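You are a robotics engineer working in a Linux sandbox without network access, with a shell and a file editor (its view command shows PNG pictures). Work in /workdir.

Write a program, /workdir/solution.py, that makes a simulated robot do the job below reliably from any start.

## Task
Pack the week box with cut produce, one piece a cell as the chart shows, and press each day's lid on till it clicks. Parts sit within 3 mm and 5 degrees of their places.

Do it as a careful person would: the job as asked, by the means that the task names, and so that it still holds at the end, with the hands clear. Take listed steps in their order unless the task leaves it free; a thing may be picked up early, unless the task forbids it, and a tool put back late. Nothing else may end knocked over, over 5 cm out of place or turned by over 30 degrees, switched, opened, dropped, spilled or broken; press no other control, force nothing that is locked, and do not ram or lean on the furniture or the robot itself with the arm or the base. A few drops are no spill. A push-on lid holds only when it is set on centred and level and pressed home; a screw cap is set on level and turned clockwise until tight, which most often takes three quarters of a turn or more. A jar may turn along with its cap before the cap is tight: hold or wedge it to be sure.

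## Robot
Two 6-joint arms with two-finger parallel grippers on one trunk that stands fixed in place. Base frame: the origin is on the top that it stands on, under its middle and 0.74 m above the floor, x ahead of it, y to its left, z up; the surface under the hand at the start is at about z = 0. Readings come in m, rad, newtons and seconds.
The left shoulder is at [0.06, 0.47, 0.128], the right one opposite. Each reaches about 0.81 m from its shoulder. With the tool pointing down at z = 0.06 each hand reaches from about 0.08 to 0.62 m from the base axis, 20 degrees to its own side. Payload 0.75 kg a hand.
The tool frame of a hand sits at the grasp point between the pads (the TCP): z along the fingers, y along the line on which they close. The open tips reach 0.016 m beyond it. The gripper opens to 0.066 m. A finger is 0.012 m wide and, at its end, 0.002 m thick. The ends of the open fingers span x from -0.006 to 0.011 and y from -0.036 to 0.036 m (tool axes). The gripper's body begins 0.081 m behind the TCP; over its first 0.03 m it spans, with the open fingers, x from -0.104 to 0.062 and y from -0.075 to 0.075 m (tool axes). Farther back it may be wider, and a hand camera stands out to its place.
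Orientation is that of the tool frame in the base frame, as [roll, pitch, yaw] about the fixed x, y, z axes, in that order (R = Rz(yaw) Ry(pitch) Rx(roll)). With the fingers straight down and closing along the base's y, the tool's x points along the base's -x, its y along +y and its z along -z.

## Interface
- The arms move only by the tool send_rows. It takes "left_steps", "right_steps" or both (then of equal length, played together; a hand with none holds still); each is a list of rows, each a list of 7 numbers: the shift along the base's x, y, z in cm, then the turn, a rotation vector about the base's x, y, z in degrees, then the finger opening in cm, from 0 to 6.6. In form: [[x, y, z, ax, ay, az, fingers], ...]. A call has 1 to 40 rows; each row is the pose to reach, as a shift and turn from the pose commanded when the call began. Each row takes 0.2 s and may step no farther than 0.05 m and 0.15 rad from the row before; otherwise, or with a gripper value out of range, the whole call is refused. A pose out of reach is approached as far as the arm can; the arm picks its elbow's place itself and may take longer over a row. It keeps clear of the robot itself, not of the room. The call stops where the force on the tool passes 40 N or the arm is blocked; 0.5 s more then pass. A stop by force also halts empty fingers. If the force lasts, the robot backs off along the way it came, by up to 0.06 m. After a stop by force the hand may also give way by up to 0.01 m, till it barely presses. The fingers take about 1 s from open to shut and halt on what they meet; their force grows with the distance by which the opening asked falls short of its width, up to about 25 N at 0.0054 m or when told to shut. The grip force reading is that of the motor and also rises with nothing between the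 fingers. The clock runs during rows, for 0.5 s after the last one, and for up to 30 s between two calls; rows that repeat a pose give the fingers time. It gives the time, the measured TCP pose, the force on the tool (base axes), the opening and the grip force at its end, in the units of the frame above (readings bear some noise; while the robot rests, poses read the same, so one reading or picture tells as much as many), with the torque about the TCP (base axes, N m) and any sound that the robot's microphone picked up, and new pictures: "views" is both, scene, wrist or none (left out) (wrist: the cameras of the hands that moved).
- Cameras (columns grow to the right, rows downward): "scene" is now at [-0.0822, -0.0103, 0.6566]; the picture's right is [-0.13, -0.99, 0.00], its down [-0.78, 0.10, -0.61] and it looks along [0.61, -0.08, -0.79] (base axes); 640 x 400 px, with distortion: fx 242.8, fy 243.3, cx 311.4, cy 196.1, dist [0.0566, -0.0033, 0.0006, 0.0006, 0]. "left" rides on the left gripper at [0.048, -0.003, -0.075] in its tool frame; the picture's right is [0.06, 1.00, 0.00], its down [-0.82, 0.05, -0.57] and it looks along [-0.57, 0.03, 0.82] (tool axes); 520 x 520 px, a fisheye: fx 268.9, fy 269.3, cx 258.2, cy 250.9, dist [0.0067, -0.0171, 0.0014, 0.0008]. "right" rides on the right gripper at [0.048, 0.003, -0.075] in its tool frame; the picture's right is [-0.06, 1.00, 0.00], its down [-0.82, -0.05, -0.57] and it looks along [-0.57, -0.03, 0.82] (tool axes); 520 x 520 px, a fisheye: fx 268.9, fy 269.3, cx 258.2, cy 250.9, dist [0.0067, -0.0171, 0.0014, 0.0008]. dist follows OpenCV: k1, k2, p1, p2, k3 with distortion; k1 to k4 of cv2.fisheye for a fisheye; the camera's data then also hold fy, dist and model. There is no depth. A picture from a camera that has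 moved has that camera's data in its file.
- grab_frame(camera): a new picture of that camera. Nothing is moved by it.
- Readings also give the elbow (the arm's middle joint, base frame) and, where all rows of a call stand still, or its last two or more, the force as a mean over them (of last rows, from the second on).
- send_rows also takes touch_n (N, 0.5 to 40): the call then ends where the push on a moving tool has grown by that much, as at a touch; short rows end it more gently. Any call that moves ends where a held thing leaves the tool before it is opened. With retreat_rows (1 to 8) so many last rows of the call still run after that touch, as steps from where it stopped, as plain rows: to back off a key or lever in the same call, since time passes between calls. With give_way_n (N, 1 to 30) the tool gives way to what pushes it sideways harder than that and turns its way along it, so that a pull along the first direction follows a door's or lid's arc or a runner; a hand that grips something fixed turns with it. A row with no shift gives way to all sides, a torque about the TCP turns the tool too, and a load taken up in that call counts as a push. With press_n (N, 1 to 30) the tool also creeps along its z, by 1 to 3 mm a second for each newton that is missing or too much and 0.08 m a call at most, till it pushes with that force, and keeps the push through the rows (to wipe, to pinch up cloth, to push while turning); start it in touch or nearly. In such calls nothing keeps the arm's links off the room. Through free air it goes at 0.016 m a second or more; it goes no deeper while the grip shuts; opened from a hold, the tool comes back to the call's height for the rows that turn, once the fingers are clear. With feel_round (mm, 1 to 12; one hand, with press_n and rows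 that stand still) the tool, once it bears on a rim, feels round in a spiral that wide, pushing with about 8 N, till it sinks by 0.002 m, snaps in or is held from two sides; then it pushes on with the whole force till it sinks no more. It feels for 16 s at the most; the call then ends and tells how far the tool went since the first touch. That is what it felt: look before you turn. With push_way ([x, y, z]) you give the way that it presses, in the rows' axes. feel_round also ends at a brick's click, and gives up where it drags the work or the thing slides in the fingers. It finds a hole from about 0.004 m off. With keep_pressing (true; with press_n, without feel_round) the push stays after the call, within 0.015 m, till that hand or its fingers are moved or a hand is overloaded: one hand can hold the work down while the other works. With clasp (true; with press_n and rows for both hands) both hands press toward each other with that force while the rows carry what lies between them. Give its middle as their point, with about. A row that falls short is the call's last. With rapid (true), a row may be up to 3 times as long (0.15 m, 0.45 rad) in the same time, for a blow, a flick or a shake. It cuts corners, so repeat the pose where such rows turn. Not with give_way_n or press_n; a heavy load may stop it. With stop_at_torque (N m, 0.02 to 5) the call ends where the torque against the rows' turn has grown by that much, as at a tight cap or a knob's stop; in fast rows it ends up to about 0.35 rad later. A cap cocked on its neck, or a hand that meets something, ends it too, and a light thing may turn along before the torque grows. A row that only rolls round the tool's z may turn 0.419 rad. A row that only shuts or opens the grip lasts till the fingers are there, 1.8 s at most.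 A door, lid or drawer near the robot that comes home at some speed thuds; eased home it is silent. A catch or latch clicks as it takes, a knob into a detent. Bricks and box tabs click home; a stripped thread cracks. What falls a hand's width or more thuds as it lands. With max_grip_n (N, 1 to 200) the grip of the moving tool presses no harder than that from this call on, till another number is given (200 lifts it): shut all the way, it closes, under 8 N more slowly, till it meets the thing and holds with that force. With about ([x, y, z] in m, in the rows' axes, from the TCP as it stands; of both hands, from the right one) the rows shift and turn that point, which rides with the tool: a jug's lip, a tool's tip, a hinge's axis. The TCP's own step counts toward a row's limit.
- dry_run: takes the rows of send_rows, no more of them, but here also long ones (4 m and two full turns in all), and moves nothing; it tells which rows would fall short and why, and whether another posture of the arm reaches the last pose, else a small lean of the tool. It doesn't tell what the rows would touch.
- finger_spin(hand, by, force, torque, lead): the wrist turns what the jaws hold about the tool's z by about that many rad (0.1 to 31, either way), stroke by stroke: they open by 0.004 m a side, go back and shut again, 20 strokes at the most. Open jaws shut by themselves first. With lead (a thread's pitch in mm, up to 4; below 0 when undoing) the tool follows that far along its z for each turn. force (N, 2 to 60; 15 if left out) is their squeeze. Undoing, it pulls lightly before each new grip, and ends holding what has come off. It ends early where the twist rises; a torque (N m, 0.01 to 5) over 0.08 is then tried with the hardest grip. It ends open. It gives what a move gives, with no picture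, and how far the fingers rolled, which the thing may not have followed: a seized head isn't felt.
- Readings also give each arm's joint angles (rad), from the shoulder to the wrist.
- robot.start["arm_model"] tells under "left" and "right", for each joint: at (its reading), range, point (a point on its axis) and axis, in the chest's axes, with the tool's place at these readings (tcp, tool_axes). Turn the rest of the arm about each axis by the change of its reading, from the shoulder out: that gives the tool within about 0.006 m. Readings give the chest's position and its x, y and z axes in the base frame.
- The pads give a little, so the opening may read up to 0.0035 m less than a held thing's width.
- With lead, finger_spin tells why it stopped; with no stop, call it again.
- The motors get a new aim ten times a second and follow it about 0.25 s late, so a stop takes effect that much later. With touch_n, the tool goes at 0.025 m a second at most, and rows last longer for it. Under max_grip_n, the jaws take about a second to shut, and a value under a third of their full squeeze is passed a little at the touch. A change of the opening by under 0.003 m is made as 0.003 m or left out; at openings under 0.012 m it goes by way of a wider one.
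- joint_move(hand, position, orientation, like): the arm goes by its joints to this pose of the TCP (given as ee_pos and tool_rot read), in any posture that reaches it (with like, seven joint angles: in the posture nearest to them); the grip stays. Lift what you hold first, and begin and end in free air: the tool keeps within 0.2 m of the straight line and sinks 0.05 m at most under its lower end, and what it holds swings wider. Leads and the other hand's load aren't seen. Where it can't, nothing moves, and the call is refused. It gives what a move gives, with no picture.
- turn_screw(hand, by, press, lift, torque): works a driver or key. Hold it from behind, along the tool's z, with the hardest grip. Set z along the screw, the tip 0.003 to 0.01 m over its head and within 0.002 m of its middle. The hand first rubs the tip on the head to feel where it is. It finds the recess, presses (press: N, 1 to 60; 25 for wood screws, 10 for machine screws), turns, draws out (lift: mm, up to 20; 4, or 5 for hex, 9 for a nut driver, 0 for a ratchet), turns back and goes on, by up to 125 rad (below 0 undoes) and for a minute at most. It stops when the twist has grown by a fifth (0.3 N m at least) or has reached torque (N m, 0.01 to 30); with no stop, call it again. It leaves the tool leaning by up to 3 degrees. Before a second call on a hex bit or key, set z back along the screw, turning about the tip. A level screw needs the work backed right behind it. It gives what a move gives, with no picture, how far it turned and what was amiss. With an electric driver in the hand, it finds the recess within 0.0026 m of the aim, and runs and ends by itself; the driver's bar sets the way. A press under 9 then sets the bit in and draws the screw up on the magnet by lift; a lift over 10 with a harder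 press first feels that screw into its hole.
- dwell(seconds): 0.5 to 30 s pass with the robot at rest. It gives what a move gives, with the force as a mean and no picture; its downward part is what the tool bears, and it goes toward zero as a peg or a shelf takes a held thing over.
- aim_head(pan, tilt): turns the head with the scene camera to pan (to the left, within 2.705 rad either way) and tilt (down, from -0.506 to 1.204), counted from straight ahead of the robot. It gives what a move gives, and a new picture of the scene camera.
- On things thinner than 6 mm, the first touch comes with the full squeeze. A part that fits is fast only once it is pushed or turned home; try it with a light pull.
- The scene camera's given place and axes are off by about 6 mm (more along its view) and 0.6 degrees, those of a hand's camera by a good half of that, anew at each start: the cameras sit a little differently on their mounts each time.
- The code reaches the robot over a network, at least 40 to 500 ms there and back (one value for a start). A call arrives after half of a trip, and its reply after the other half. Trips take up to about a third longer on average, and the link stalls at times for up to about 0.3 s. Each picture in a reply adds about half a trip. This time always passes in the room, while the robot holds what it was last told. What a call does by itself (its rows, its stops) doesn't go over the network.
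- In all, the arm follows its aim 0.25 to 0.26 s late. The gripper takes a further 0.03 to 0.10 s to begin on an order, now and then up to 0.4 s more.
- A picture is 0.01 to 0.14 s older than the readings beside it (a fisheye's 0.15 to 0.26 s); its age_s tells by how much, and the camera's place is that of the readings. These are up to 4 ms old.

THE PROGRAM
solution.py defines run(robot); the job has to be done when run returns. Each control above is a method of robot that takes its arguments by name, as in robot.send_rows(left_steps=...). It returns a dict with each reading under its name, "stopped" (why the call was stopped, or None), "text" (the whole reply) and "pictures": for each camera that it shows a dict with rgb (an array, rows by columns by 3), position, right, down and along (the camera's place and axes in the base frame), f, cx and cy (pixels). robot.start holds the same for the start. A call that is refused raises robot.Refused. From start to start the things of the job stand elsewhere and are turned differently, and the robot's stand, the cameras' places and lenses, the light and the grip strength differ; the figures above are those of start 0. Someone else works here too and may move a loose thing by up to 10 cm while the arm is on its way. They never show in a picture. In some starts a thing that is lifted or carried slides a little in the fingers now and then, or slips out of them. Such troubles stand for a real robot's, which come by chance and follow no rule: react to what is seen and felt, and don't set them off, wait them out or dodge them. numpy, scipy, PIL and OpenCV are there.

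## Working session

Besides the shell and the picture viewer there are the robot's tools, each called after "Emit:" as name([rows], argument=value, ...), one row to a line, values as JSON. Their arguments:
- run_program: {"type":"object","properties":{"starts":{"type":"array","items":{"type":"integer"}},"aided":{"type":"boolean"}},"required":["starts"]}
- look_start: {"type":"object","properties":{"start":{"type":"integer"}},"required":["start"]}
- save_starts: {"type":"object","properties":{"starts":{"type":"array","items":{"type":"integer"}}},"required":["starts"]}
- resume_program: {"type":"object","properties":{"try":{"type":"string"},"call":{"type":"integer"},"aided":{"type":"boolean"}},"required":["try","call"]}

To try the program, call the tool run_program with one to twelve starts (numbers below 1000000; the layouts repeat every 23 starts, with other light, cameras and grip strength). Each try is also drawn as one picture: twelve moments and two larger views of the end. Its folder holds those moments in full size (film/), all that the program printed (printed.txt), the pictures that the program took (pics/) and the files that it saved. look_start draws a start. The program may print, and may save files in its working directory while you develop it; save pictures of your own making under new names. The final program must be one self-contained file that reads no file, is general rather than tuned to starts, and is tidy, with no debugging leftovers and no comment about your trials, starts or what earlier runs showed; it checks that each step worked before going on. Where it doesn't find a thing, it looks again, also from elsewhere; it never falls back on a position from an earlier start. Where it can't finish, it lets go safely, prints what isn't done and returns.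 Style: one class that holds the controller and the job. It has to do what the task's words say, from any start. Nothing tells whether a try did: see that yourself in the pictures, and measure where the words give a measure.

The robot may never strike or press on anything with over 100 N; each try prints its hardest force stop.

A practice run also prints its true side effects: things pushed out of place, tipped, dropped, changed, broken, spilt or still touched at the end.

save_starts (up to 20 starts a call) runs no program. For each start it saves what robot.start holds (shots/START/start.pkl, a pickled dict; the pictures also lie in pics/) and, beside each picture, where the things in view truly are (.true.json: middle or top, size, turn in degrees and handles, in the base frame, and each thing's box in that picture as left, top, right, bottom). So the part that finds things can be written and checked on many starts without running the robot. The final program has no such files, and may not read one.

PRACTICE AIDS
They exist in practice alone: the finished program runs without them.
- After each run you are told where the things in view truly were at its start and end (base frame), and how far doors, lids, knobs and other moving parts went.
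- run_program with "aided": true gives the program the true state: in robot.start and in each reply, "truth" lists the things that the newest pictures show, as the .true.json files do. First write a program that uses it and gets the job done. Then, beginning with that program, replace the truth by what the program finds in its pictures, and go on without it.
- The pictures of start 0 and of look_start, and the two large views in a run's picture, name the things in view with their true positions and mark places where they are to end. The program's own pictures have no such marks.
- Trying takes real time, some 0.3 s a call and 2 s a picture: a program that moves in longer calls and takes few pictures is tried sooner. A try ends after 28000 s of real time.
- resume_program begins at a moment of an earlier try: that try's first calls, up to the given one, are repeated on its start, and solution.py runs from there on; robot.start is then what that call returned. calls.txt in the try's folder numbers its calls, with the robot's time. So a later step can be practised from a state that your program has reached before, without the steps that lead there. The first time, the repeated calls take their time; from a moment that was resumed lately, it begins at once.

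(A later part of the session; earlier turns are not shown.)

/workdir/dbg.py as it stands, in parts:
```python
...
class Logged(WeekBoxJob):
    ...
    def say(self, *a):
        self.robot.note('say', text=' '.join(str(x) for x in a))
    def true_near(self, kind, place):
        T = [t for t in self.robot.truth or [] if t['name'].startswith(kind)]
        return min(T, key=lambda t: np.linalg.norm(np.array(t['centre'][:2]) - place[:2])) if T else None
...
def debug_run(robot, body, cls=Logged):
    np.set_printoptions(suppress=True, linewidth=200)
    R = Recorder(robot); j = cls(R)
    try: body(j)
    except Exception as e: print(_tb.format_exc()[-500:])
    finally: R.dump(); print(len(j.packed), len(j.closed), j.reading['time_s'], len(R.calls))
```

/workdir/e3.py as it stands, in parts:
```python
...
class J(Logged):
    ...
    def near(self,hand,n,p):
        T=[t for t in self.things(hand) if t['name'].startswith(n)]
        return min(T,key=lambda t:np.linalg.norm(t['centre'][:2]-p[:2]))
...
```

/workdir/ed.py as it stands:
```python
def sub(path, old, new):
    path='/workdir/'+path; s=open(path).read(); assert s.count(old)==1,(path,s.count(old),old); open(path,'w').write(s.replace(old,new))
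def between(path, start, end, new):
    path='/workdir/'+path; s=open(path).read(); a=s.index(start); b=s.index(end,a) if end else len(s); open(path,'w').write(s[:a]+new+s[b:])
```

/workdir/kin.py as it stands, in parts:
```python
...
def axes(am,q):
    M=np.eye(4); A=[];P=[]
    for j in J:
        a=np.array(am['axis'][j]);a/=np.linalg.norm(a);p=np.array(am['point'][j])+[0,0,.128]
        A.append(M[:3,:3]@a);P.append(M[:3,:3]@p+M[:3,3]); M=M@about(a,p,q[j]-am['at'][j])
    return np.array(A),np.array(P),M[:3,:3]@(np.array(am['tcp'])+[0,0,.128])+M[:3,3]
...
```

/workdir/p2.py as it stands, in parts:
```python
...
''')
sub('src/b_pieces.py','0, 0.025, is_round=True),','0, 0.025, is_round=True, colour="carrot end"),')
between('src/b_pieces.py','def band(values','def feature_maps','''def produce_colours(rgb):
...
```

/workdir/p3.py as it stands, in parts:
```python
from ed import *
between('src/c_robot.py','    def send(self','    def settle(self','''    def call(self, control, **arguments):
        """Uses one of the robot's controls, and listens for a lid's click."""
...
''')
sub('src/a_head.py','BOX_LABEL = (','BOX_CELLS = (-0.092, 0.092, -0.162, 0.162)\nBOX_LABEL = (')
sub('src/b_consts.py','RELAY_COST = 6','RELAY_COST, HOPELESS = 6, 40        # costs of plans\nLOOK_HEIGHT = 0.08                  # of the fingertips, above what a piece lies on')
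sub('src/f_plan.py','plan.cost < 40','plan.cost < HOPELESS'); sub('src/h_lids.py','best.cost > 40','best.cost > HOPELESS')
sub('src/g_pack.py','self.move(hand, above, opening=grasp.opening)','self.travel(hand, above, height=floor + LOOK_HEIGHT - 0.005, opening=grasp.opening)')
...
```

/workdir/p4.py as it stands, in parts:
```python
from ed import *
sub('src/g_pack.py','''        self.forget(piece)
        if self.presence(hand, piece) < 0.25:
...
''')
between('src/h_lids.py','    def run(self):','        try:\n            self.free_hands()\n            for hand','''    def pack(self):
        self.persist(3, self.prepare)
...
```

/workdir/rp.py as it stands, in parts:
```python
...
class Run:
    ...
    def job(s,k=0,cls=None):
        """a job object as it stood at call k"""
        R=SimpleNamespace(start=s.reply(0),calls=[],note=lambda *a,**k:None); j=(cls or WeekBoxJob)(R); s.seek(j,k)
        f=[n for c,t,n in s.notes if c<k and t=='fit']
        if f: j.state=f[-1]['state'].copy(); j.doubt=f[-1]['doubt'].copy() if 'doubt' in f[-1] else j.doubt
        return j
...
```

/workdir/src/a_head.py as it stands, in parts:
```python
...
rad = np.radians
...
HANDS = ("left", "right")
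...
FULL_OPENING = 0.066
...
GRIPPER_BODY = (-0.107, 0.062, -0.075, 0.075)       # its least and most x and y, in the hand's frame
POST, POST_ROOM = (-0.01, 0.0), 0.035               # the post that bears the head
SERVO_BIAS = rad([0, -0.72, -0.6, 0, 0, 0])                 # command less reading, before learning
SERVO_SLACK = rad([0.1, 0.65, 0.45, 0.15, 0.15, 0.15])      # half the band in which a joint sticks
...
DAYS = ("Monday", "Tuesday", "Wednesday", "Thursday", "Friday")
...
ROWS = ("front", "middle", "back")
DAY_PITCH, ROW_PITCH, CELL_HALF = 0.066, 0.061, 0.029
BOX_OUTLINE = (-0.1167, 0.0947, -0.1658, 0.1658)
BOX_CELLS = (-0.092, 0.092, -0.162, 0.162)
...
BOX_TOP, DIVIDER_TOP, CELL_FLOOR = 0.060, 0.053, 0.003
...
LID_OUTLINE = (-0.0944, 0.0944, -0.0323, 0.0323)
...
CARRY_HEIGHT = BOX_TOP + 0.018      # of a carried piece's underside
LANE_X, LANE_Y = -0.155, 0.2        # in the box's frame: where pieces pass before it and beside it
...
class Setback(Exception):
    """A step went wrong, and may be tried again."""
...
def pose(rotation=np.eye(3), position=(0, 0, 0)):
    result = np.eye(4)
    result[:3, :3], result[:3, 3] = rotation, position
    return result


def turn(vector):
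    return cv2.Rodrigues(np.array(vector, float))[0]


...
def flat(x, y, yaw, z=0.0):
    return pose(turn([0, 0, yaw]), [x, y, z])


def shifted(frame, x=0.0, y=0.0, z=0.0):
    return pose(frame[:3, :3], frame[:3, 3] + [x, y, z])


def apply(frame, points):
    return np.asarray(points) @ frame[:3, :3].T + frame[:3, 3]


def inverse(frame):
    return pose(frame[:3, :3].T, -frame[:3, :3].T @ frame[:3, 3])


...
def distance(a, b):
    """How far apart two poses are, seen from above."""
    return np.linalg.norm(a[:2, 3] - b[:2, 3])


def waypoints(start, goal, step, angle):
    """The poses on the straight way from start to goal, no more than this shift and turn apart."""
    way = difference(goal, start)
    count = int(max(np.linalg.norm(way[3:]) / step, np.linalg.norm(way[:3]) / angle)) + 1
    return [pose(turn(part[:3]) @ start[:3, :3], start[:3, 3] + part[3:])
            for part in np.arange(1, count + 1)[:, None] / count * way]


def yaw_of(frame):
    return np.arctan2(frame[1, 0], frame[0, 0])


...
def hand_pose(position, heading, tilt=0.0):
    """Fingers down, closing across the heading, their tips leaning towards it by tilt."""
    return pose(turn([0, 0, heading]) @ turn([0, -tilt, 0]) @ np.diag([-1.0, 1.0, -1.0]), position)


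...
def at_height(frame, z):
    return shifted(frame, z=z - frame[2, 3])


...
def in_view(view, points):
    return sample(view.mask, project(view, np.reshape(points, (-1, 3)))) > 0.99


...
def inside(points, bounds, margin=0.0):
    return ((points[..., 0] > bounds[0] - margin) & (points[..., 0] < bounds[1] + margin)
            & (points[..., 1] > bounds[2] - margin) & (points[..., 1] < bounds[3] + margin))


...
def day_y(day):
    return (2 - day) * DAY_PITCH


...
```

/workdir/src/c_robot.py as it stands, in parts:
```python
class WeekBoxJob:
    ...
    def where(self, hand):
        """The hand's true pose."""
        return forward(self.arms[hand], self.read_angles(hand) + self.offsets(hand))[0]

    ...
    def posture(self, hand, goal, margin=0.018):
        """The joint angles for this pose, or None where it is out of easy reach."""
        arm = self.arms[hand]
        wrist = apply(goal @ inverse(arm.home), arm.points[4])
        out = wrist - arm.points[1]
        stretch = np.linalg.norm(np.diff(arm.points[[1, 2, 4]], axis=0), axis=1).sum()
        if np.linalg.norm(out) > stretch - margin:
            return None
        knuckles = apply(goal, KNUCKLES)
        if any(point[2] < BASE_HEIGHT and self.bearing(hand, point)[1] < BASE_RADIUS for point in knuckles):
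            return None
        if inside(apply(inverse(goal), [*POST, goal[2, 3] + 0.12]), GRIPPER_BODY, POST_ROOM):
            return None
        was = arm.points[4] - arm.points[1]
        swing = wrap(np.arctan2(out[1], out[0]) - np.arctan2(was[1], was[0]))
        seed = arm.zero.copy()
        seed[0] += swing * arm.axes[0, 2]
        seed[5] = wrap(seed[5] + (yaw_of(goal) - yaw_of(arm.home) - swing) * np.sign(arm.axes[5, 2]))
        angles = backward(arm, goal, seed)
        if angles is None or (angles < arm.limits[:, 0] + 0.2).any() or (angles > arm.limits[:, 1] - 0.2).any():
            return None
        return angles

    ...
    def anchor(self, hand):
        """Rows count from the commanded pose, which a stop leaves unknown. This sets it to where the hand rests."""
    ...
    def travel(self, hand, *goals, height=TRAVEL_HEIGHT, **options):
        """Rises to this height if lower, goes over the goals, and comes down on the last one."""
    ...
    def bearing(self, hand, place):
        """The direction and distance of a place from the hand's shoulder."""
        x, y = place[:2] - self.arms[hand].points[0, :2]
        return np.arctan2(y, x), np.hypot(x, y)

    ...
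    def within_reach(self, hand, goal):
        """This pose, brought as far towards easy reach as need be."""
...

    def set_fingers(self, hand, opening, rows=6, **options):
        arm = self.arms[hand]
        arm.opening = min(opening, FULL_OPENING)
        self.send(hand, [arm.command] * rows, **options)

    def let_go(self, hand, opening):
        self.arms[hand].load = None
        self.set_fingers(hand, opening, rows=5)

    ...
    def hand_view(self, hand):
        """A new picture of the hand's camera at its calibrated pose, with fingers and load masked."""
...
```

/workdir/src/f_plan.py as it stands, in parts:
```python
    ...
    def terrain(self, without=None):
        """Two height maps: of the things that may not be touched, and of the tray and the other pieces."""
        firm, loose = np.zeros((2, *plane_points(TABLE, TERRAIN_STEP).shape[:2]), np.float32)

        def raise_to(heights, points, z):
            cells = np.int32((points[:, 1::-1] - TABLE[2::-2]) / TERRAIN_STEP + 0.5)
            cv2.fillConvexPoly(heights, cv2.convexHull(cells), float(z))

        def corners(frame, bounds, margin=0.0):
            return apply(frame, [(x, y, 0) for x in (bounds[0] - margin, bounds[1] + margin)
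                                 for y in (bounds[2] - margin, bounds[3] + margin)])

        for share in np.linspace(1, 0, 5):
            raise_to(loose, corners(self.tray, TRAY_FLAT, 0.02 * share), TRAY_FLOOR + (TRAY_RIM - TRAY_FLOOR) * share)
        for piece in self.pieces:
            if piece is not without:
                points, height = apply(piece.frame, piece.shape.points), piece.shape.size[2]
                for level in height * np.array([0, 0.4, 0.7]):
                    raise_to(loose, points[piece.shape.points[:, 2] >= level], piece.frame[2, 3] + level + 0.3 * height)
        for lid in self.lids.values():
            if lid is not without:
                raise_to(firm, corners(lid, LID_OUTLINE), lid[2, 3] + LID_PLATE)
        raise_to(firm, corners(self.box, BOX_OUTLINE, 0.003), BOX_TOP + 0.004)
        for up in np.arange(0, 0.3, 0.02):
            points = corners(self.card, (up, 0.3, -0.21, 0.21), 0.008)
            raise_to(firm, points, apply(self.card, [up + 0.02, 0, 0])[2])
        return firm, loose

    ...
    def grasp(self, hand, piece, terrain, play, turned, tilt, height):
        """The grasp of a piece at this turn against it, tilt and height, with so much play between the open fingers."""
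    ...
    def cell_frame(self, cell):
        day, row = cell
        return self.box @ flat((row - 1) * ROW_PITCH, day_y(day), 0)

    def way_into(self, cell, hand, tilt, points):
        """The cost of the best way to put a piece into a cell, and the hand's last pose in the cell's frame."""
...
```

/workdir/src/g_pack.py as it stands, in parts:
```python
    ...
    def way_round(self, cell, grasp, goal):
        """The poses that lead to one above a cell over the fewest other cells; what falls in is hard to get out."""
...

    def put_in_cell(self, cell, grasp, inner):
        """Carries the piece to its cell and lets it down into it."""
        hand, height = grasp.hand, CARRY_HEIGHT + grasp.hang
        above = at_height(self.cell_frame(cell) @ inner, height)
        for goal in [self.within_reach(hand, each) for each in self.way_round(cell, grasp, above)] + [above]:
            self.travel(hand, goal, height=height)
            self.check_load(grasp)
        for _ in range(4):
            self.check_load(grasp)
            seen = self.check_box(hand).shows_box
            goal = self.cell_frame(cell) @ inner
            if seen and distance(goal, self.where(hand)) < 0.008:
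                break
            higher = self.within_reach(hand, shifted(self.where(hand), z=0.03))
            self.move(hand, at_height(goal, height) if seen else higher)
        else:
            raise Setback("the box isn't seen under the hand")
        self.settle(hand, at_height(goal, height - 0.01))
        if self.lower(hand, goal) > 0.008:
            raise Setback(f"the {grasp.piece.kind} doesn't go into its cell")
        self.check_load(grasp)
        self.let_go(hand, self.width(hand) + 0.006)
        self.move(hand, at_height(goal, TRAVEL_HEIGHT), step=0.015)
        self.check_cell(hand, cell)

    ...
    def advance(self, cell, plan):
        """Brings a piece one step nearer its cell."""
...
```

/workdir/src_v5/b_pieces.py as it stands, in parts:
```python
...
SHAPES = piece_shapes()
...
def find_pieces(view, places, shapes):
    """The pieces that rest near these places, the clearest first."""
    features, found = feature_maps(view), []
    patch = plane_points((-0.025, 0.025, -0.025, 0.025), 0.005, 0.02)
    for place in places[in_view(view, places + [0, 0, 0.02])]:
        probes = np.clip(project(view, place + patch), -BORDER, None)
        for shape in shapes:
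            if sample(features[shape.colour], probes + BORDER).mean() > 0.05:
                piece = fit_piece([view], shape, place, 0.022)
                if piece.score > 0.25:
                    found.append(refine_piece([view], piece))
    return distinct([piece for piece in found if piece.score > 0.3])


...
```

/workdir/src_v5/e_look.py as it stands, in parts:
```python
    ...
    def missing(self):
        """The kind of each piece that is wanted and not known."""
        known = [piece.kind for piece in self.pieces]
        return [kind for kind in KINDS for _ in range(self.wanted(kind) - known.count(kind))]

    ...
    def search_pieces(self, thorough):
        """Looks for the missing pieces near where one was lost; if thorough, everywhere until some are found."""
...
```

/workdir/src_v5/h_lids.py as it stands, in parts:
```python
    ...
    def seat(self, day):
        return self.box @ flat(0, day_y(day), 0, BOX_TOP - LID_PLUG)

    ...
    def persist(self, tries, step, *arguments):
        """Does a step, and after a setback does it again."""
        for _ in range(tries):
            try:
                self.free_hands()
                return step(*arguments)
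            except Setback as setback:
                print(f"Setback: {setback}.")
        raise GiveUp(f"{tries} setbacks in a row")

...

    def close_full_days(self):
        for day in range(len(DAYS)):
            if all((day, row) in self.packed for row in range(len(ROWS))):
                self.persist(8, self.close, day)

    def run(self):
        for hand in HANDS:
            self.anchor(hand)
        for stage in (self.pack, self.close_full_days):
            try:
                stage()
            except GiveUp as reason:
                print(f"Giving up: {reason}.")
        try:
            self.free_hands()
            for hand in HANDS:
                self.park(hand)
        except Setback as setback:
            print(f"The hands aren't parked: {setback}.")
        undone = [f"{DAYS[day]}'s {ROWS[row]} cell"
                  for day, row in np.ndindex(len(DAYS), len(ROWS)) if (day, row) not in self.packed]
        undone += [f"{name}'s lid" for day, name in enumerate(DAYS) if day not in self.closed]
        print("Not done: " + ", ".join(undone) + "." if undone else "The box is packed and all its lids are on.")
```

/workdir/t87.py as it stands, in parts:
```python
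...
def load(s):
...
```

```bash
cd /workdir && cp src/g_pack.py /tmp/g_scoop.py && cp src/f_plan.py /tmp/f_scoop.py && cp src_v5/g_pack.py src_v5/f_plan.py src/ && python3 - <<'E'
from ed import *
sub('src/a_head.py','''POST, POST_ROOM = (-0.01, 0.0), 0.035               # the post that bears the head
''','''POST, POST_ROOM = (-0.01, 0.0), 0.035               # the post that bears the head, and the room that it is given
ELBOW_EDGE = -0.545                                 # how far to the right an elbow may swing
''')
sub('src/c_robot.py','''            return None
        return angles

    def call''','''            return None
        swung, leant = (turn(axis * angle) for axis, angle in zip(arm.axes[:2], angles - arm.zero))
        elbow = arm.points[1] + swung @ leant @ (arm.points[2] - arm.points[1])
        return angles if elbow[1] > ELBOW_EDGE else None

    def call''')
between('src/g_pack.py','    def put_in_cell','        for _ in range(4):','''    def way_round(self, cell, grasp, above):
        """The poses that lead to the one above a cell over the fewest other cells: what falls in is hard to get out."""
        (day, row), hand, z = cell, grasp.hand, above[2, 3]
        y = min(apply(inverse(self.box), self.where(hand)[:3, 3])[1], LANE_Y)
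        if abs(y - day_y(day)) < DAY_PITCH / 2:
            return []
        if y > BOX_OUTLINE[3] and (day == 0 or hand == "left" and day <= row):
            return [pose(above[:3, :3], apply(self.box, [(row - 1) * ROW_PITCH, y, z]))]
        entry, *onward = apply(self.box, [(LANE_X, y, z), (LANE_X, day_y(day) + 0.02, z), (-ROW_PITCH, day_y(day), z)])
        entry[0] = max(entry[0], POST[0] + POST_ROOM + 0.1)
        return ([hand_pose(entry, self.bearing(hand, entry)[0], grasp.tilt)]
                + [pose(above[:3, :3], place) for place in onward[:row + 1]])

    def put_in_cell(self, cell, grasp, inner):
        """Carries the piece to its cell and lets it down into it."""
        hand, height = grasp.hand, CARRY_HEIGHT + grasp.hang
        above = at_height(self.cell_frame(cell) @ inner, height)
        way = [self.within_reach(hand, each) for each in self.way_round(cell, grasp, above)] + [above]
        for leg in filter(None, (way[:-1][:1], way[1:] or way)):
            self.travel(hand, *leg, height=height)
''')
sub('src/f_plan.py','''        for up in np.arange(0, 0.3, 0.02):''','''        for cell in self.packed:        # the fingers may reach a little way into a cell that a piece has fallen into
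            if any(piece is without and distance(piece.frame, self.cell_frame(cell)) < CELL_HALF for piece in self.pieces):
                raise_to(firm, corners(self.cell_frame(cell), (0, 0, 0, 0), CELL_HALF - 0.002), BOX_TOP - 0.016)
        for up in np.arange(0, 0.3, 0.02):''')
sub('src/b_pieces.py','''    for place in places[in_view(view, places + [0, 0, 0.02])]:
''','''    for place in (place for place in places if in_view(view, place + [0, 0, 0.02])[0]):
''')
E
cat > lane.py <<'E'
from rp import *
r=Run('037_start1004'); j=r.job(635); j.state[:24]=0
import collections
for name,(bx,by,yaw) in {'2':(.248,-.162,4),'9':(.334,-.258,3),'19':(.26,-.145,-5),'22':(.308,-.143,11),'14':(.292,-.148,9),'1':(.323,-.142,-8),'6':(.343,-.16,-2)}.items():
    b=flat(bx,by,rad(yaw))@flat(.0113,0,0); j.state[24:]=(*b[:2,3],rad(yaw)); print('layout',name)
    for hand,days,start in (('right',(1,2,3,4),(.22,.1)),('left',(1,2),(.3,.2))):
      for day in days:
        worst=[]
        for row in range(3):
          for tilt in rad([0,12,24]):
            cell=(day,row); cost,inner=j.way_into(cell,hand,tilt,SHAPES[8].held)
            if cost==np.inf:
                if hand=='right' and day>1: worst.append(('none',row,round(np.degrees(tilt))))
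                continue
            here=hand_pose((*start,.1),j.bearing(hand,np.array(start))[0],tilt); j.where=lambda h: here
            above=at_height(j.cell_frame(cell)@inner,.1); g=SimpleNamespace(hand=hand,tilt=tilt)
            raw=j.way_round(cell,g,above); way=[j.within_reach(hand,e) for e in raw]+[above]
            moved=[round(1000*distance(a,b)) for a,b in zip(raw,way)]
            pts=[w for a,b in zip(way,way[1:]) for w in waypoints(a,b,.01,.05)]
            bad=sum(j.posture(hand,w,margin=0) is None for w in pts)
            P=apply(inverse(j.box),[w[:3,3] for w in pts]); other=(inside(P,BOX_CELLS)&(np.abs(P[:,1]-day_y(day))>.033)).sum() if len(raw)>1 else 0
            if max(moved,default=0)>0 or bad or other: worst.append((row,round(np.degrees(tilt)),moved,'bad',bad,'other',int(other)))
        if worst: print('  ',hand,day,worst)
E
python3 lane.py
```

```text
layout 2
   right 1 [(0, 0, [0, 36], 'bad', 5, 'other', 0), (0, 12, [0, 27], 'bad', 4, 'other', 0), (0, 24, [0, 9], 'bad', 2, 'other', 0), (1, 0, [0, 36, 0], 'bad', 5, 'other', 0), (1, 12, [0, 27, 0], 'bad', 4, 'other', 0), (1, 24, [0, 9, 0], 'bad', 2, 'other', 0), (2, 0, [0, 36, 0], 'bad', 5, 'other', 0), (2, 12, [0, 27, 0], 'bad', 4, 'other', 0), (2, 24, [0, 9, 0], 'bad', 2, 'other', 0)]
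   right 2 [(0, 0, [0, 0], 'bad', 1, 'other', 0), (1, 0, [0, 0, 0], 'bad', 1, 'other', 0), (2, 0, [0, 0, 0], 'bad', 1, 'other', 0)]
   right 3 [(0, 24, [0, 19], 'bad', 0, 'other', 0), (1, 24, [0, 19, 0], 'bad', 0, 'other', 0)]
   right 4 [(0, 0, [0, 8], 'bad', 0, 'other', 0), (0, 12, [0, 48], 'bad', 0, 'other', 0), (0, 24, [0, 76], 'bad', 5, 'other', 1), (1, 0, [0, 8, 0], 'bad', 0, 'other', 0), (1, 12, [0, 20, 0], 'bad', 7, 'other', 0), (1, 24, [0, 16, 16], 'bad', 10, 'other', 0), (2, 0, [0, 8, 0], 'bad', 0, 'other', 0), (2, 12, [0, 20, 0], 'bad', 7, 'other', 0), (2, 24, [0, 16, 16], 'bad', 10, 'other', 0)]
   left 1 [(0, 12, [0, 207], 'bad', 5, 'other', 5), (0, 24, [0, 197], 'bad', 2, 'other', 4)]
layout 9
   right 3 [(0, 12, [0, 15], 'bad', 0, 'other', 0), (0, 24, [0, 37], 'bad', 0, 'other', 0), (1, 12, [0, 15, 0], 'bad', 0, 'other', 0), (1, 24, [0, 37, 0], 'bad', 0, 'other', 0), (2, 12, [0, 15, 0], 'bad', 0, 'other', 0), (2, 24, [0, 37, 0], 'bad', 0, 'other', 0)]
   right 4 [(0, 12, [0, 43], 'bad', 0, 'other', 0), (0, 24, [0, 81], 'bad', 0, 'other', 6), (1, 12, [0, 43, 0], 'bad', 0, 'other', 0), (1, 24, [0, 81, 0], 'bad', 0, 'other', 6), (2, 12, [0, 43, 0], 'bad', 0, 'other', 0), (2, 24, [0, 81, 0], 'bad', 0, 'other', 6)]
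layout 19
   right 4 [(0, 12, [0, 12], 'bad', 2, 'other', 0), (0, 24, [0, 49], 'bad', 10, 'other', 0), (1, 12, [0, 12, 0], 'bad', 2, 'other', 0), (1, 24, [0, 49, 0], 'bad', 10, 'other', 0)]
layout 22
   right 4 [(0, 24, [0, 19], 'bad', 0, 'other', 0), (1, 24, [0, 19, 0], 'bad', 0, 'other', 0), (2, 24, [0, 19, 0], 'bad', 0, 'other', 0)]
layout 14
   right 1 [(2, 24, [0, 3, 0], 'bad', 0, 'other', 0)]
   right 4 [(0, 12, [0, 7], 'bad', 0, 'other', 0), (0, 24, [0, 20], 'bad', 0, 'other', 0), (1, 12, [0, 7, 0], 'bad', 0, 'other', 0), (1, 24, [0, 20, 0], 'bad', 0, 'other', 0), (2, 12, [0, 7, 0], 'bad', 0, 'other', 0), (2, 24, [0, 20, 0], 'bad', 0, 'other', 0)]
layout 1
   right 1 [(0, 0, [17, 0], 'bad', 0, 'other', 0), (1, 0, [17, 0, 0], 'bad', 0, 'other', 0), (2, 0, [17, 0, 0], 'bad', 0, 'other', 0)]
   right 2 [(0, 0, [17, 0], 'bad', 0, 'other', 0), (1, 0, [17, 0, 0], 'bad', 0, 'other', 0), (2, 0, [17, 0, 0], 'bad', 0, 'other', 0)]
   right 3 [(0, 0, [17, 0], 'bad', 0, 'other', 0), (1, 0, [17, 0, 0], 'bad', 0, 'other', 0), (2, 0, [17, 0, 0], 'bad', 0, 'other', 0)]
   right 4 [(0, 0, [17, 0], 'bad', 0, 'other', 0), (0, 24, [0, 9], 'bad', 0, 'other', 0), (1, 0, [17, 0, 0], 'bad', 0, 'other', 0), (1, 24, [0, 9, 0], 'bad', 0, 'other', 0), (2, 0, [17, 0, 0], 'bad', 0, 'other', 0)]
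layout 6
```

```bash
cd /workdir && python3 - <<'E'
from ed import *
between('src/g_pack.py','    def way_round','        for _ in range(4):','''    def way_to(self, cell, grasp, above):
        """The poses that lead to this one above a cell, over the fewest other cells: what falls in is hard to get out."""
        (day, row), hand, z = cell, grasp.hand, above[2, 3]
        y = min(apply(inverse(self.box), self.where(hand)[:3, 3])[1], LANE_Y)
        if abs(y - day_y(day)) < DAY_PITCH / 2:
            return [above]
        if y > BOX_OUTLINE[3] and (day == 0 or hand == "left" and day <= row):
            corners = [pose(above[:3, :3], apply(self.box, [(row - 1) * ROW_PITCH, y, z]))]
        else:
            entry, *on = apply(self.box, [(LANE_X, y, z), (LANE_X, day_y(day) + 0.02, z), (-ROW_PITCH, day_y(day), z)])
            corners = [hand_pose(entry, self.bearing(hand, entry)[0], grasp.tilt)]
            corners += [pose(above[:3, :3], place) for place in on[:row + 1]]
        way = [each for ends in zip(corners, corners[1:] + [above]) for each in waypoints(*ends, 0.028, 0.08)]
        return [self.clear_of_robot(hand, each) for each in corners[:1] + way[:-1]] + [above]

    def put_in_cell(self, cell, grasp, inner):
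        """Carries the piece to its cell and lets it down into it."""
        hand, height = grasp.hand, CARRY_HEIGHT + grasp.hang
        self.travel(hand, *self.way_to(cell, grasp, at_height(self.cell_frame(cell) @ inner, height)), height=height)
''')
sub('src/c_robot.py','''    def set_fingers(''','''    def clear_of_robot(self, hand, goal):
        """This pose, brought as far ahead as the post and the arm's own base call for."""
        ahead = (shifted(goal, x=shift) for shift in np.arange(0, 0.1, 0.008))
        return next((each for each in ahead if self.posture(hand, each) is not None), self.within_reach(hand, goal))

    def set_fingers(''')
s=open('lane.py').read()
s=s.replace("raw=j.way_round(cell,g,above); way=[j.within_reach(hand,e) for e in raw]+[above]\n            moved=[round(1000*distance(a,b)) for a,b in zip(raw,way)]","way=j.way_to(cell,g,above); moved=[round(1000*max(distance(a,b) for a,b in zip(way,way[1:])))]; raw=[1,2] if hand=='right' or day>row else []")
s=s.replace("max(moved,default=0)>0","max(moved)>45")
open('lane.py','w').write(s)
E
python3 lane.py
```

```text
layout 2
   right 2 [(0, 0, [26], 'bad', 1, 'other', 0), (0, 24, [26], 'bad', 1, 'other', 0), (1, 0, [26], 'bad', 1, 'other', 0), (1, 24, [26], 'bad', 1, 'other', 0), (2, 0, [26], 'bad', 1, 'other', 0), (2, 24, [26], 'bad', 1, 'other', 0)]
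   right 3 [(0, 24, [50], 'bad', 0, 'other', 0), (1, 24, [50], 'bad', 0, 'other', 0)]
   right 4 [(0, 12, [49], 'bad', 3, 'other', 0), (0, 24, [43], 'bad', 0, 'other', 1), (1, 12, [37], 'bad', 3, 'other', 0), (1, 24, [109], 'bad', 22, 'other', 1), (2, 12, [37], 'bad', 3, 'other', 0), (2, 24, [109], 'bad', 22, 'other', 1)]
layout 9
   right 4 [(0, 24, [32], 'bad', 0, 'other', 9), (1, 24, [32], 'bad', 0, 'other', 9), (2, 24, [32], 'bad', 0, 'other', 9)]
layout 19
   right 4 [(0, 24, [53], 'bad', 5, 'other', 0), (1, 24, [53], 'bad', 5, 'other', 0)]
layout 22
layout 14
layout 1
layout 6
```

```bash
cd /workdir && python3 - <<'E'
from ed import *
between('src/c_robot.py','    def clear_of_robot','    def set_fingers','''    def clear_of_robot(self, hand, goal):
        """This pose, brought as far ahead and upright as the post and the arm's own base call for."""
        ahead = [goal] + waypoints(goal, hand_pose(goal[:3, 3] + [0.07, 0, 0], yaw_of(goal) + np.pi), 0.006, 0.1)
        return next((each for each in ahead if self.posture(hand, each) is not None), self.within_reach(hand, goal))

''')
E
python3 lane.py
```

```text
layout 2
   right 2 [(0, 0, [26], 'bad', 1, 'other', 0), (0, 12, [26], 'bad', 1, 'other', 0), (0, 24, [26], 'bad', 1, 'other', 0), (1, 0, [26], 'bad', 1, 'other', 0), (1, 12, [26], 'bad', 1, 'other', 0), (1, 24, [26], 'bad', 1, 'other', 0), (2, 0, [26], 'bad', 1, 'other', 0), (2, 12, [26], 'bad', 1, 'other', 0), (2, 24, [26], 'bad', 1, 'other', 0)]
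   right 4 [(1, 12, [30], 'bad', 2, 'other', 0), (1, 24, [40], 'bad', 2, 'other', 0), (2, 12, [30], 'bad', 2, 'other', 0), (2, 24, [40], 'bad', 2, 'other', 0)]
layout 9
layout 19
layout 22
layout 14
layout 1
layout 6
```

```bash
cd /workdir && python3 - <<'E'
from ed import *
sub('src/h_lids.py','''            except Setback as setback:
                print(f"Setback: {setback}.")''','''            except (Setback, ValueError, cv2.error) as setback:     # a fit can break down on a picture that shows too little
                print(f"Setback: {setback}.")''')
between('src/h_lids.py','    def close_full_days','        undone = [','''    def is_ready(self, day):
        """Whether a day's cells are packed. While a piece is missing, not so where one couldn't be got out of them."""
        is_doubtful = any(inside(apply(inverse(self.seat(day)), goal[:3, 3]), LID_OUTLINE) for goal in self.failed)
        is_full = all((day, row) in self.packed for row in range(len(ROWS)))
        return self.packed == self.chart.keys() and is_full or is_full and not is_doubtful

    def close_days(self):
        for day in filter(self.is_ready, range(len(DAYS))):
            self.persist(8, self.close, day)

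    def clear_hands(self):
        for hand in HANDS:
            self.persist(3, self.park, hand)

    def run(self):
        for hand in HANDS:
            self.anchor(hand)
        for stage in (self.pack, self.close_days, self.clear_hands):
            try:
                stage()
            except GiveUp as reason:
                print(f"Giving up: {reason}.")
''')
sub('src/h_lids.py','''        is_doubtful = any(inside(apply(inverse(self.seat(day)), goal[:3, 3]), LID_OUTLINE) for goal in self.failed)
        is_full = all((day, row) in self.packed for row in range(len(ROWS)))
        return self.packed == self.chart.keys() and is_full or is_full and not is_doubtful
''','''        has_stray = self.packed != self.chart.keys() and any(
            inside(apply(inverse(self.seat(day)), goal[:3, 3]), LID_OUTLINE) for goal in self.failed)
        return all((day, row) in self.packed for row in range(len(ROWS))) and not has_stray
''')
E
sed -i 's/close_full_days/close_days/' e12.py e13.py
cat > e14.py <<'E'
import builtins
class Clumsy(Logged):
    """drops pieces on purpose on the way to their cells"""
    pending=None; spoilt=()
    def way_to(self, cell, grasp, goal):
        way=super().way_to(cell, grasp, goal)
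        if not hasattr(self,'rng'): self.rng=np.random.default_rng(int(1e5*abs(self.robot.start['left_ee_pos'][1]))+SEED); self.dropped=set(); self.spoilt=[]
        day,row=cell; hand=grasp.hand
        if cell in self.dropped or day==0 or len(way)<2 or self.pending: return way
        self.dropped.add(cell); P=apply(inverse(self.box),[w[:3,3] for w in way])
        over=[k for k in range(len(way)) if inside(P[k],BOX_CELLS,.008) and distance(way[k],self.cell_frame(cell))>.034]
        if any(distance(way[k],flat(*p[:2],0))<.04 for k in over for p in self.spoilt): over=[]
        lane=[k for k in range(len(way)) if P[k,0]<-.1]
        what='cell' if over and self.rng.random()>LANE_SHARE else 'lane'
        if what=='lane' and not lane: return way
        k=self.rng.choice(over if what=='cell' else lane); to=shifted(way[k],*self.rng.uniform(-.004,.004,2))
        self.travel(hand,*way[:k],to,height=goal[2,3])
        self.let_go(hand,FULL_OPENING); self.hand_view(hand)
        t=self.true_near(grasp.piece.kind,to[:3,3])
        self.say('DROP',what,grasp.piece.kind,cell,P[k,:2].round(3),t and (apply(inverse(self.box),t['centre']).round(3),t['tilt']))
        self.pending=[cell,np.array(t['centre']) if t else to[:3,3],0]
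        raise Setback('dropped')
    def least_score(self, piece):
        return np.inf if any(np.linalg.norm(piece.frame[:2,3]-p[:2])<.035 for p in self.spoilt) else super().least_score(piece)
    def next_plan(self, cell):
        if self.pending:    # only the dropped piece will do
            if cell!=self.pending[0]: return None
            keep=self.pieces; near=[p for p in keep if p.kind==self.chart[cell] and (np.linalg.norm(p.frame[:2,3]-self.pending[1][:2])<.06 or p.is_examined)]
            if near: return self.plan(cell,near[0])
            return None
        return super().next_plan(cell)
    def pack_next(self):
        if self.pending:
            cell,place,n=self.pending; self.pending[2]+=1
            if cell in self.packed: self.say('RESULT ok',n); self.pending=None; return
            if n>=4:
                self.say('RESULT lost'); self.packed.add(cell); self.spoilt.append(place); self.pending=None
                self.pieces=[p for p in self.pieces if np.linalg.norm(p.frame[:2,3]-place[:2])>.04]; return
            if self.missing(): self.phantoms=[]; self.lost_at=place; self.search_pieces(False)
            plan=cell not in self.packed and self.next_plan(cell)
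            if plan: self.advance(cell,plan)
            return
        super().pack_next()
    def close_days(self): pass
SEED=1; LANE_SHARE=.15
def run(robot):
    def body(j):
        j.run(); j.robot.grab_frame(camera='scene')
    p=builtins.print; globals()['print']=lambda *a: None if str(a[0]).startswith(('Setback','Not done')) else p(*a)
    debug_run(robot,body,Clumsy)
E
python3 build.py e14.py; cat > dr.py <<'E'
import pickle,sys,glob,re
for d in sorted(glob.glob('runs/'+sys.argv[1]+'*')):
    calls,notes=pickle.load(open(d+'/log.pkl','rb')); print(d); line=None
    for c,s in [(c,x['text']) for c,t,x in notes if t=='say']:
        if s.startswith('DROP'): line='%d %s'%(c,re.sub(' +',' ',s.replace('array',''))[5:])
        elif line and s.startswith('RESULT'): print(line,s); line=None
        elif line and s.startswith('pick'): line+=' | z%s %s'%(s.split(']')[0].split()[-1][2:],s.split()[-1])
        elif line and s.startswith('exam') and s.endswith('None'): line+=' x'
        elif line and s.startswith('SETBACK') and 'dropped' not in s: line+=' !'+s[-14:]
        elif not line and s.startswith('SETBACK'): print('      ',c,s[:110])
    if line: print(line)
E
```

```text
(no output)
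```

Emit:
run_program(starts=[2,1004,1003,9,1008], aided=true)

```text
start 2: the program ran to its end; ended at 2638 s after 927 calls; force stops 7, the hardest at 56 N; side effects: none; picture: runs/038_start2/film.png
truly, at the start (base frame, m): week box middle [0.248, -0.162, 0.03], turned -86.0 degrees; kale floret middle [0.486, 0.228, 0.023], turned -86.0 degrees; cucumber round middle [0.421, 0.23, 0.024], turned -70.0 degrees; apple wedge middle [0.229, 0.235, 0.018], turned -69.0 degrees; carrot stub middle [0.357, 0.229, 0.019], turned -91.0 degrees; apple wedge middle [0.227, 0.161, 0.018], turned -109.0 degrees; pineapple cube middle [0.295, 0.23, 0.025], turned -91.0 degrees; pineapple cube middle [0.293, 0.159, 0.025], turned -67.0 degrees; kale floret middle [0.485, 0.157, 0.023], turned -92.0 degrees; cucumber round middle [0.421, 0.158, 0.024], turned -105.0 degrees; apple wedge middle [0.228, 0.09, 0.018], turned -110.0 degrees; carrot stub middle [0.355, 0.159, 0.019], turned -112.0 degrees; kale floret middle [0.482, 0.083, 0.023], turned -109.0 degrees; cucumber round middle [0.417, 0.086, 0.024], turned -71.0 degrees; pineapple cube middle [0.289, 0.091, 0.025], turned -106.0 degrees; carrot stub middle [0.355, 0.089, 0.019], turned -71.0 degrees
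truly, at the end (base frame, m): week box middle [0.18, -0.154, 0.03], turned -17.0 degrees; kale floret middle [0.234, -0.227, 0.019], turned 132.0 degrees; cucumber round middle [0.155, -0.014, 0.019], turned -105.0 degrees; apple wedge middle [0.26, -0.115, 0.018], turned 153.0 degrees; carrot stub middle [0.121, -0.131, 0.018], turned 142.0 degrees; apple wedge middle [0.066, -0.116, 0.045], turned -144.0 degrees; pineapple cube middle [0.196, -0.297, 0.021], turned 100.0 degrees; pineapple cube middle [0.205, -0.089, 0.025], turned -18.0 degrees; kale floret middle [0.172, -0.206, 0.023], turned -2.0 degrees; cucumber round middle [0.096, 0.013, 0.02], turned 175.0 degrees; apple wedge middle [0.04, -0.167, 0.018], turned 30.0 degrees; carrot stub middle [0.139, -0.081, 0.019], turned -19.0 degrees; kale floret middle [0.082, -0.057, 0.021], turned 25.0 degrees; cucumber round middle [0.052, -0.096, 0.024], turned 12.0 degrees; pineapple cube middle [0.111, -0.19, 0.025], turned -15.0 degrees; carrot stub middle [0.24, -0.174, 0.026], turned -24.0 degrees
15 0 2637.2 928

start 1004: the program ran to its end; ended at 1733 s after 671 calls; force stops 0; side effects: none; picture: runs/038_start1004/film.png
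truly, at the start (base frame, m): week box middle [0.265, -0.147, 0.03], turned -85.0 degrees; kale floret middle [0.502, 0.256, 0.023], turned -88.0 degrees; cucumber round middle [0.437, 0.26, 0.024], turned -71.0 degrees; apple wedge middle [0.245, 0.269, 0.018], turned -70.0 degrees; carrot stub middle [0.374, 0.26, 0.019], turned -92.0 degrees; apple wedge middle [0.242, 0.195, 0.018], turned -111.0 degrees; pineapple cube middle [0.311, 0.263, 0.025], turned -92.0 degrees; pineapple cube middle [0.307, 0.192, 0.025], turned -69.0 degrees; kale floret middle [0.499, 0.185, 0.023], turned -94.0 degrees; cucumber round middle [0.435, 0.187, 0.024], turned -106.0 degrees; apple wedge middle [0.241, 0.124, 0.018], turned -111.0 degrees; carrot stub middle [0.37, 0.19, 0.019], turned -114.0 degrees; kale floret middle [0.495, 0.111, 0.023], turned -110.0 degrees; cucumber round middle [0.43, 0.115, 0.024], turned -73.0 degrees; pineapple cube middle [0.302, 0.123, 0.025], turned -108.0 degrees; carrot stub middle [0.368, 0.12, 0.019], turned -72.0 degrees
truly, at the end (base frame, m): week box middle [0.265, -0.146, 0.03], turned -85.0 degrees; kale floret middle [0.208, -0.21, 0.021], turned -124.0 degrees; cucumber round middle [0.347, -0.271, 0.024], turned -114.0 degrees; apple wedge middle [0.233, -0.227, 0.034], turned -133.0 degrees; carrot stub middle [0.223, -0.295, 0.019], turned -173.0 degrees; apple wedge middle [0.255, -0.017, 0.048], turned 124.0 degrees; pineapple cube middle [0.23, -0.273, 0.048], turned 106.0 degrees; pineapple cube middle [0.334, -0.142, 0.025], turned 2.0 degrees; kale floret middle [0.279, -0.146, 0.021], turned -123.0 degrees; cucumber round middle [0.215, -0.148, 0.024], turned 111.0 degrees; apple wedge middle [0.205, -0.009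, 0.018], turned -3.0 degrees; carrot stub middle [0.282, -0.208, 0.019], turned -175.0 degrees; kale floret middle [0.319, -0.021, 0.021], turned -33.0 degrees; pineapple cube middle [0.208, -0.084, 0.025], turned -86.0 degrees; carrot stub middle [0.338, -0.004, 0.041], turned -84.0 degrees; monday lid middle [0.548, -0.453, 0.014], turned 14.0 degrees
15 0 1733.0 672

start 1003: the program ran to its end; ended at 2718 s after 977 calls; force stops 0; side effects: none; picture: runs/038_start1003/film.png
truly, at the start (base frame, m): week box middle [0.292, -0.148, 0.03], turned -81.0 degrees; kale floret middle [0.484, 0.261, 0.023], turned -82.0 degrees; cucumber round middle [0.419, 0.258, 0.024], turned -66.0 degrees; apple wedge middle [0.227, 0.248, 0.018], turned -65.0 degrees; carrot stub middle [0.356, 0.252, 0.019], turned -87.0 degrees; apple wedge middle [0.231, 0.175, 0.018], turned -105.0 degrees; pineapple cube middle [0.293, 0.248, 0.025], turned -87.0 degrees; pineapple cube middle [0.296, 0.177, 0.025], turned -63.0 degrees; kale floret middle [0.488, 0.189, 0.023], turned -88.0 degrees; cucumber round middle [0.424, 0.186, 0.024], turned -100.0 degrees; apple wedge middle [0.237, 0.103, 0.018], turned -106.0 degrees; carrot stub middle [0.359, 0.182, 0.019], turned -108.0 degrees; kale floret middle [0.491, 0.116, 0.023], turned -105.0 degrees; cucumber round middle [0.426, 0.113, 0.024], turned -67.0 degrees; pineapple cube middle [0.298, 0.109, 0.025], turned -102.0 degrees; carrot stub middle [0.363, 0.112, 0.019], turned -67.0 degrees
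truly, at the end (base frame, m): week box middle [0.29, -0.154, 0.03], turned -81.0 degrees; kale floret middle [0.239, -0.221, 0.021], turned -122.0 degrees; cucumber round middle [0.381, -0.273, 0.024], turned -138.0 degrees; apple wedge middle [0.257, -0.238, 0.037], turned -77.0 degrees; carrot stub middle [0.264, -0.278, 0.019], turned -173.0 degrees; apple wedge middle [0.277, -0.037, 0.045], turned 158.0 degrees; pineapple cube middle [0.264, -0.296, 0.04], turned 97.0 degrees; pineapple cube middle [0.112, -0.065, 0.021], turned 143.0 degrees; kale floret middle [0.252, -0.156, 0.052], turned -100.0 degrees; cucumber round middle [0.234, -0.165, 0.023], turned -13.0 degrees; apple wedge middle [0.223, -0.022, 0.018], turned -34.0 degrees; carrot stub middle [0.315, -0.215, 0.026], turned -52.0 degrees; kale floret middle [0.328, -0.017, 0.023], turned -80.0 degrees; cucumber round middle [0.287, -0.012, 0.024], turned -56.0 degrees; pineapple cube middle [0.235, -0.094, 0.025], turned -179.0 degrees; carrot stub middle [0.355, -0.016, 0.036], turned 97.0 degrees
15 0 2717.8 978

start 9: the program ran to its end; ended at 2026 s after 771 calls; force stops 0; side effects: none; picture: runs/038_start9/film.png
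truly, at the start (base frame, m): week box middle [0.334, -0.258, 0.03], turned -87.0 degrees; kale floret middle [0.478, 0.153, 0.023], turned -87.0 degrees; cucumber round middle [0.412, 0.155, 0.024], turned -70.0 degrees; apple wedge middle [0.22, 0.161, 0.018], turned -69.0 degrees; carrot stub middle [0.349, 0.154, 0.019], turned -91.0 degrees; apple wedge middle [0.219, 0.087, 0.018], turned -110.0 degrees; pineapple cube middle [0.286, 0.156, 0.025], turned -91.0 degrees; pineapple cube middle [0.284, 0.085, 0.025], turned -68.0 degrees; kale floret middle [0.476, 0.081, 0.023], turned -93.0 degrees; cucumber round middle [0.412, 0.083, 0.024], turned -105.0 degrees; apple wedge middle [0.219, 0.016, 0.018], turned -110.0 degrees; carrot stub middle [0.347, 0.084, 0.019], turned -113.0 degrees; kale floret middle [0.473, 0.008, 0.023], turned -109.0 degrees; cucumber round middle [0.408, 0.01, 0.024], turned -72.0 degrees; pineapple cube middle [0.279, 0.016, 0.025], turned -107.0 degrees; carrot stub middle [0.345, 0.014, 0.019], turned -71.0 degrees
truly, at the end (base frame, m): week box middle [0.327, -0.261, 0.03], turned -89.0 degrees; kale floret middle [0.281, -0.323, 0.019], turned -21.0 degrees; cucumber round middle [0.235, -0.388, 0.08], turned -138.0 degrees; apple wedge middle [0.398, -0.32, 0.017], turned -91.0 degrees; carrot stub middle [0.284, -0.38, 0.019], turned 178.0 degrees; apple wedge middle [0.341, -0.198, 0.016], turned -143.0 degrees; pineapple cube middle [0.28, -0.396, 0.041], turned 90.0 degrees; pineapple cube middle [0.353, -0.252, 0.044], turned -86.0 degrees; kale floret middle [0.331, -0.273, 0.021], turned -37.0 degrees; cucumber round middle [0.276, -0.261, 0.024], turned -47.0 degrees; apple wedge middle [0.28, -0.127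, 0.018], turned -135.0 degrees; carrot stub middle [0.274, -0.34, 0.045], turned 178.0 degrees; kale floret middle [0.386, -0.122, 0.021], turned -129.0 degrees; cucumber round middle [0.337, -0.129, 0.024], turned -83.0 degrees; pineapple cube middle [0.277, -0.2, 0.025], turned 90.0 degrees; carrot stub middle [0.402, -0.197, 0.019], turned -179.0 degrees
Giving up: not found: cucumber.
14 0 2025.5 772

start 1008: the program ran to its end; ended at 2116 s after 756 calls; force stops 0; side effects: none; picture: runs/038_start1008/film.png
truly, at the start (base frame, m): week box middle [0.26, -0.145, 0.03], turned -95.0 degrees; kale floret middle [0.459, 0.245, 0.023], turned -86.0 degrees; cucumber round middle [0.393, 0.246, 0.024], turned -70.0 degrees; apple wedge middle [0.201, 0.249, 0.018], turned -69.0 degrees; carrot stub middle [0.33, 0.245, 0.019], turned -90.0 degrees; apple wedge middle [0.2, 0.176, 0.018], turned -109.0 degrees; pineapple cube middle [0.267, 0.245, 0.025], turned -90.0 degrees; pineapple cube middle [0.265, 0.174, 0.025], turned -67.0 degrees; kale floret middle [0.458, 0.173, 0.023], turned -92.0 degrees; cucumber round middle [0.394, 0.174, 0.024], turned -104.0 degrees; apple wedge middle [0.202, 0.104, 0.018], turned -110.0 degrees; carrot stub middle [0.328, 0.174, 0.019], turned -112.0 degrees; kale floret middle [0.456, 0.099, 0.023], turned -109.0 degrees; cucumber round middle [0.391, 0.101, 0.024], turned -71.0 degrees; pineapple cube middle [0.262, 0.105, 0.025], turned -106.0 degrees; carrot stub middle [0.328, 0.104, 0.019], turned -71.0 degrees
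truly, at the end (base frame, m): week box middle [0.26, -0.145, 0.03], turned -95.0 degrees; kale floret middle [0.195, -0.194, 0.02], turned 49.0 degrees; cucumber round middle [0.322, -0.28, 0.031], turned -151.0 degrees; apple wedge middle [0.335, -0.226, 0.02], turned -129.0 degrees; carrot stub middle [0.198, -0.285, 0.019], turned -7.0 degrees; apple wedge middle [0.087, 0.038, 0.013], turned -121.0 degrees; pineapple cube middle [0.262, -0.271, 0.025], turned 176.0 degrees; pineapple cube middle [0.331, -0.157, 0.021], turned -147.0 degrees; kale floret middle [0.279, -0.142, 0.024], turned -150.0 degrees; cucumber round middle [0.21, -0.138, 0.024], turned -89.0 degrees; apple wedge middle [0.222, -0.007, 0.018], turned -52.0 degrees; carrot stub middle [0.218, -0.21, 0.038], turned -92.0 degrees; cucumber round middle [0.279, -0.014, 0.024], turned -60.0 degrees; pineapple cube middle [0.212, -0.08, 0.021], turned 122.0 degrees; carrot stub middle [0.33, -0.013, 0.049], turned -97.0 degrees; monday lid middle [0.561, -0.472, 0.014], turned -18.0 degrees
15 0 2115.3 757
```

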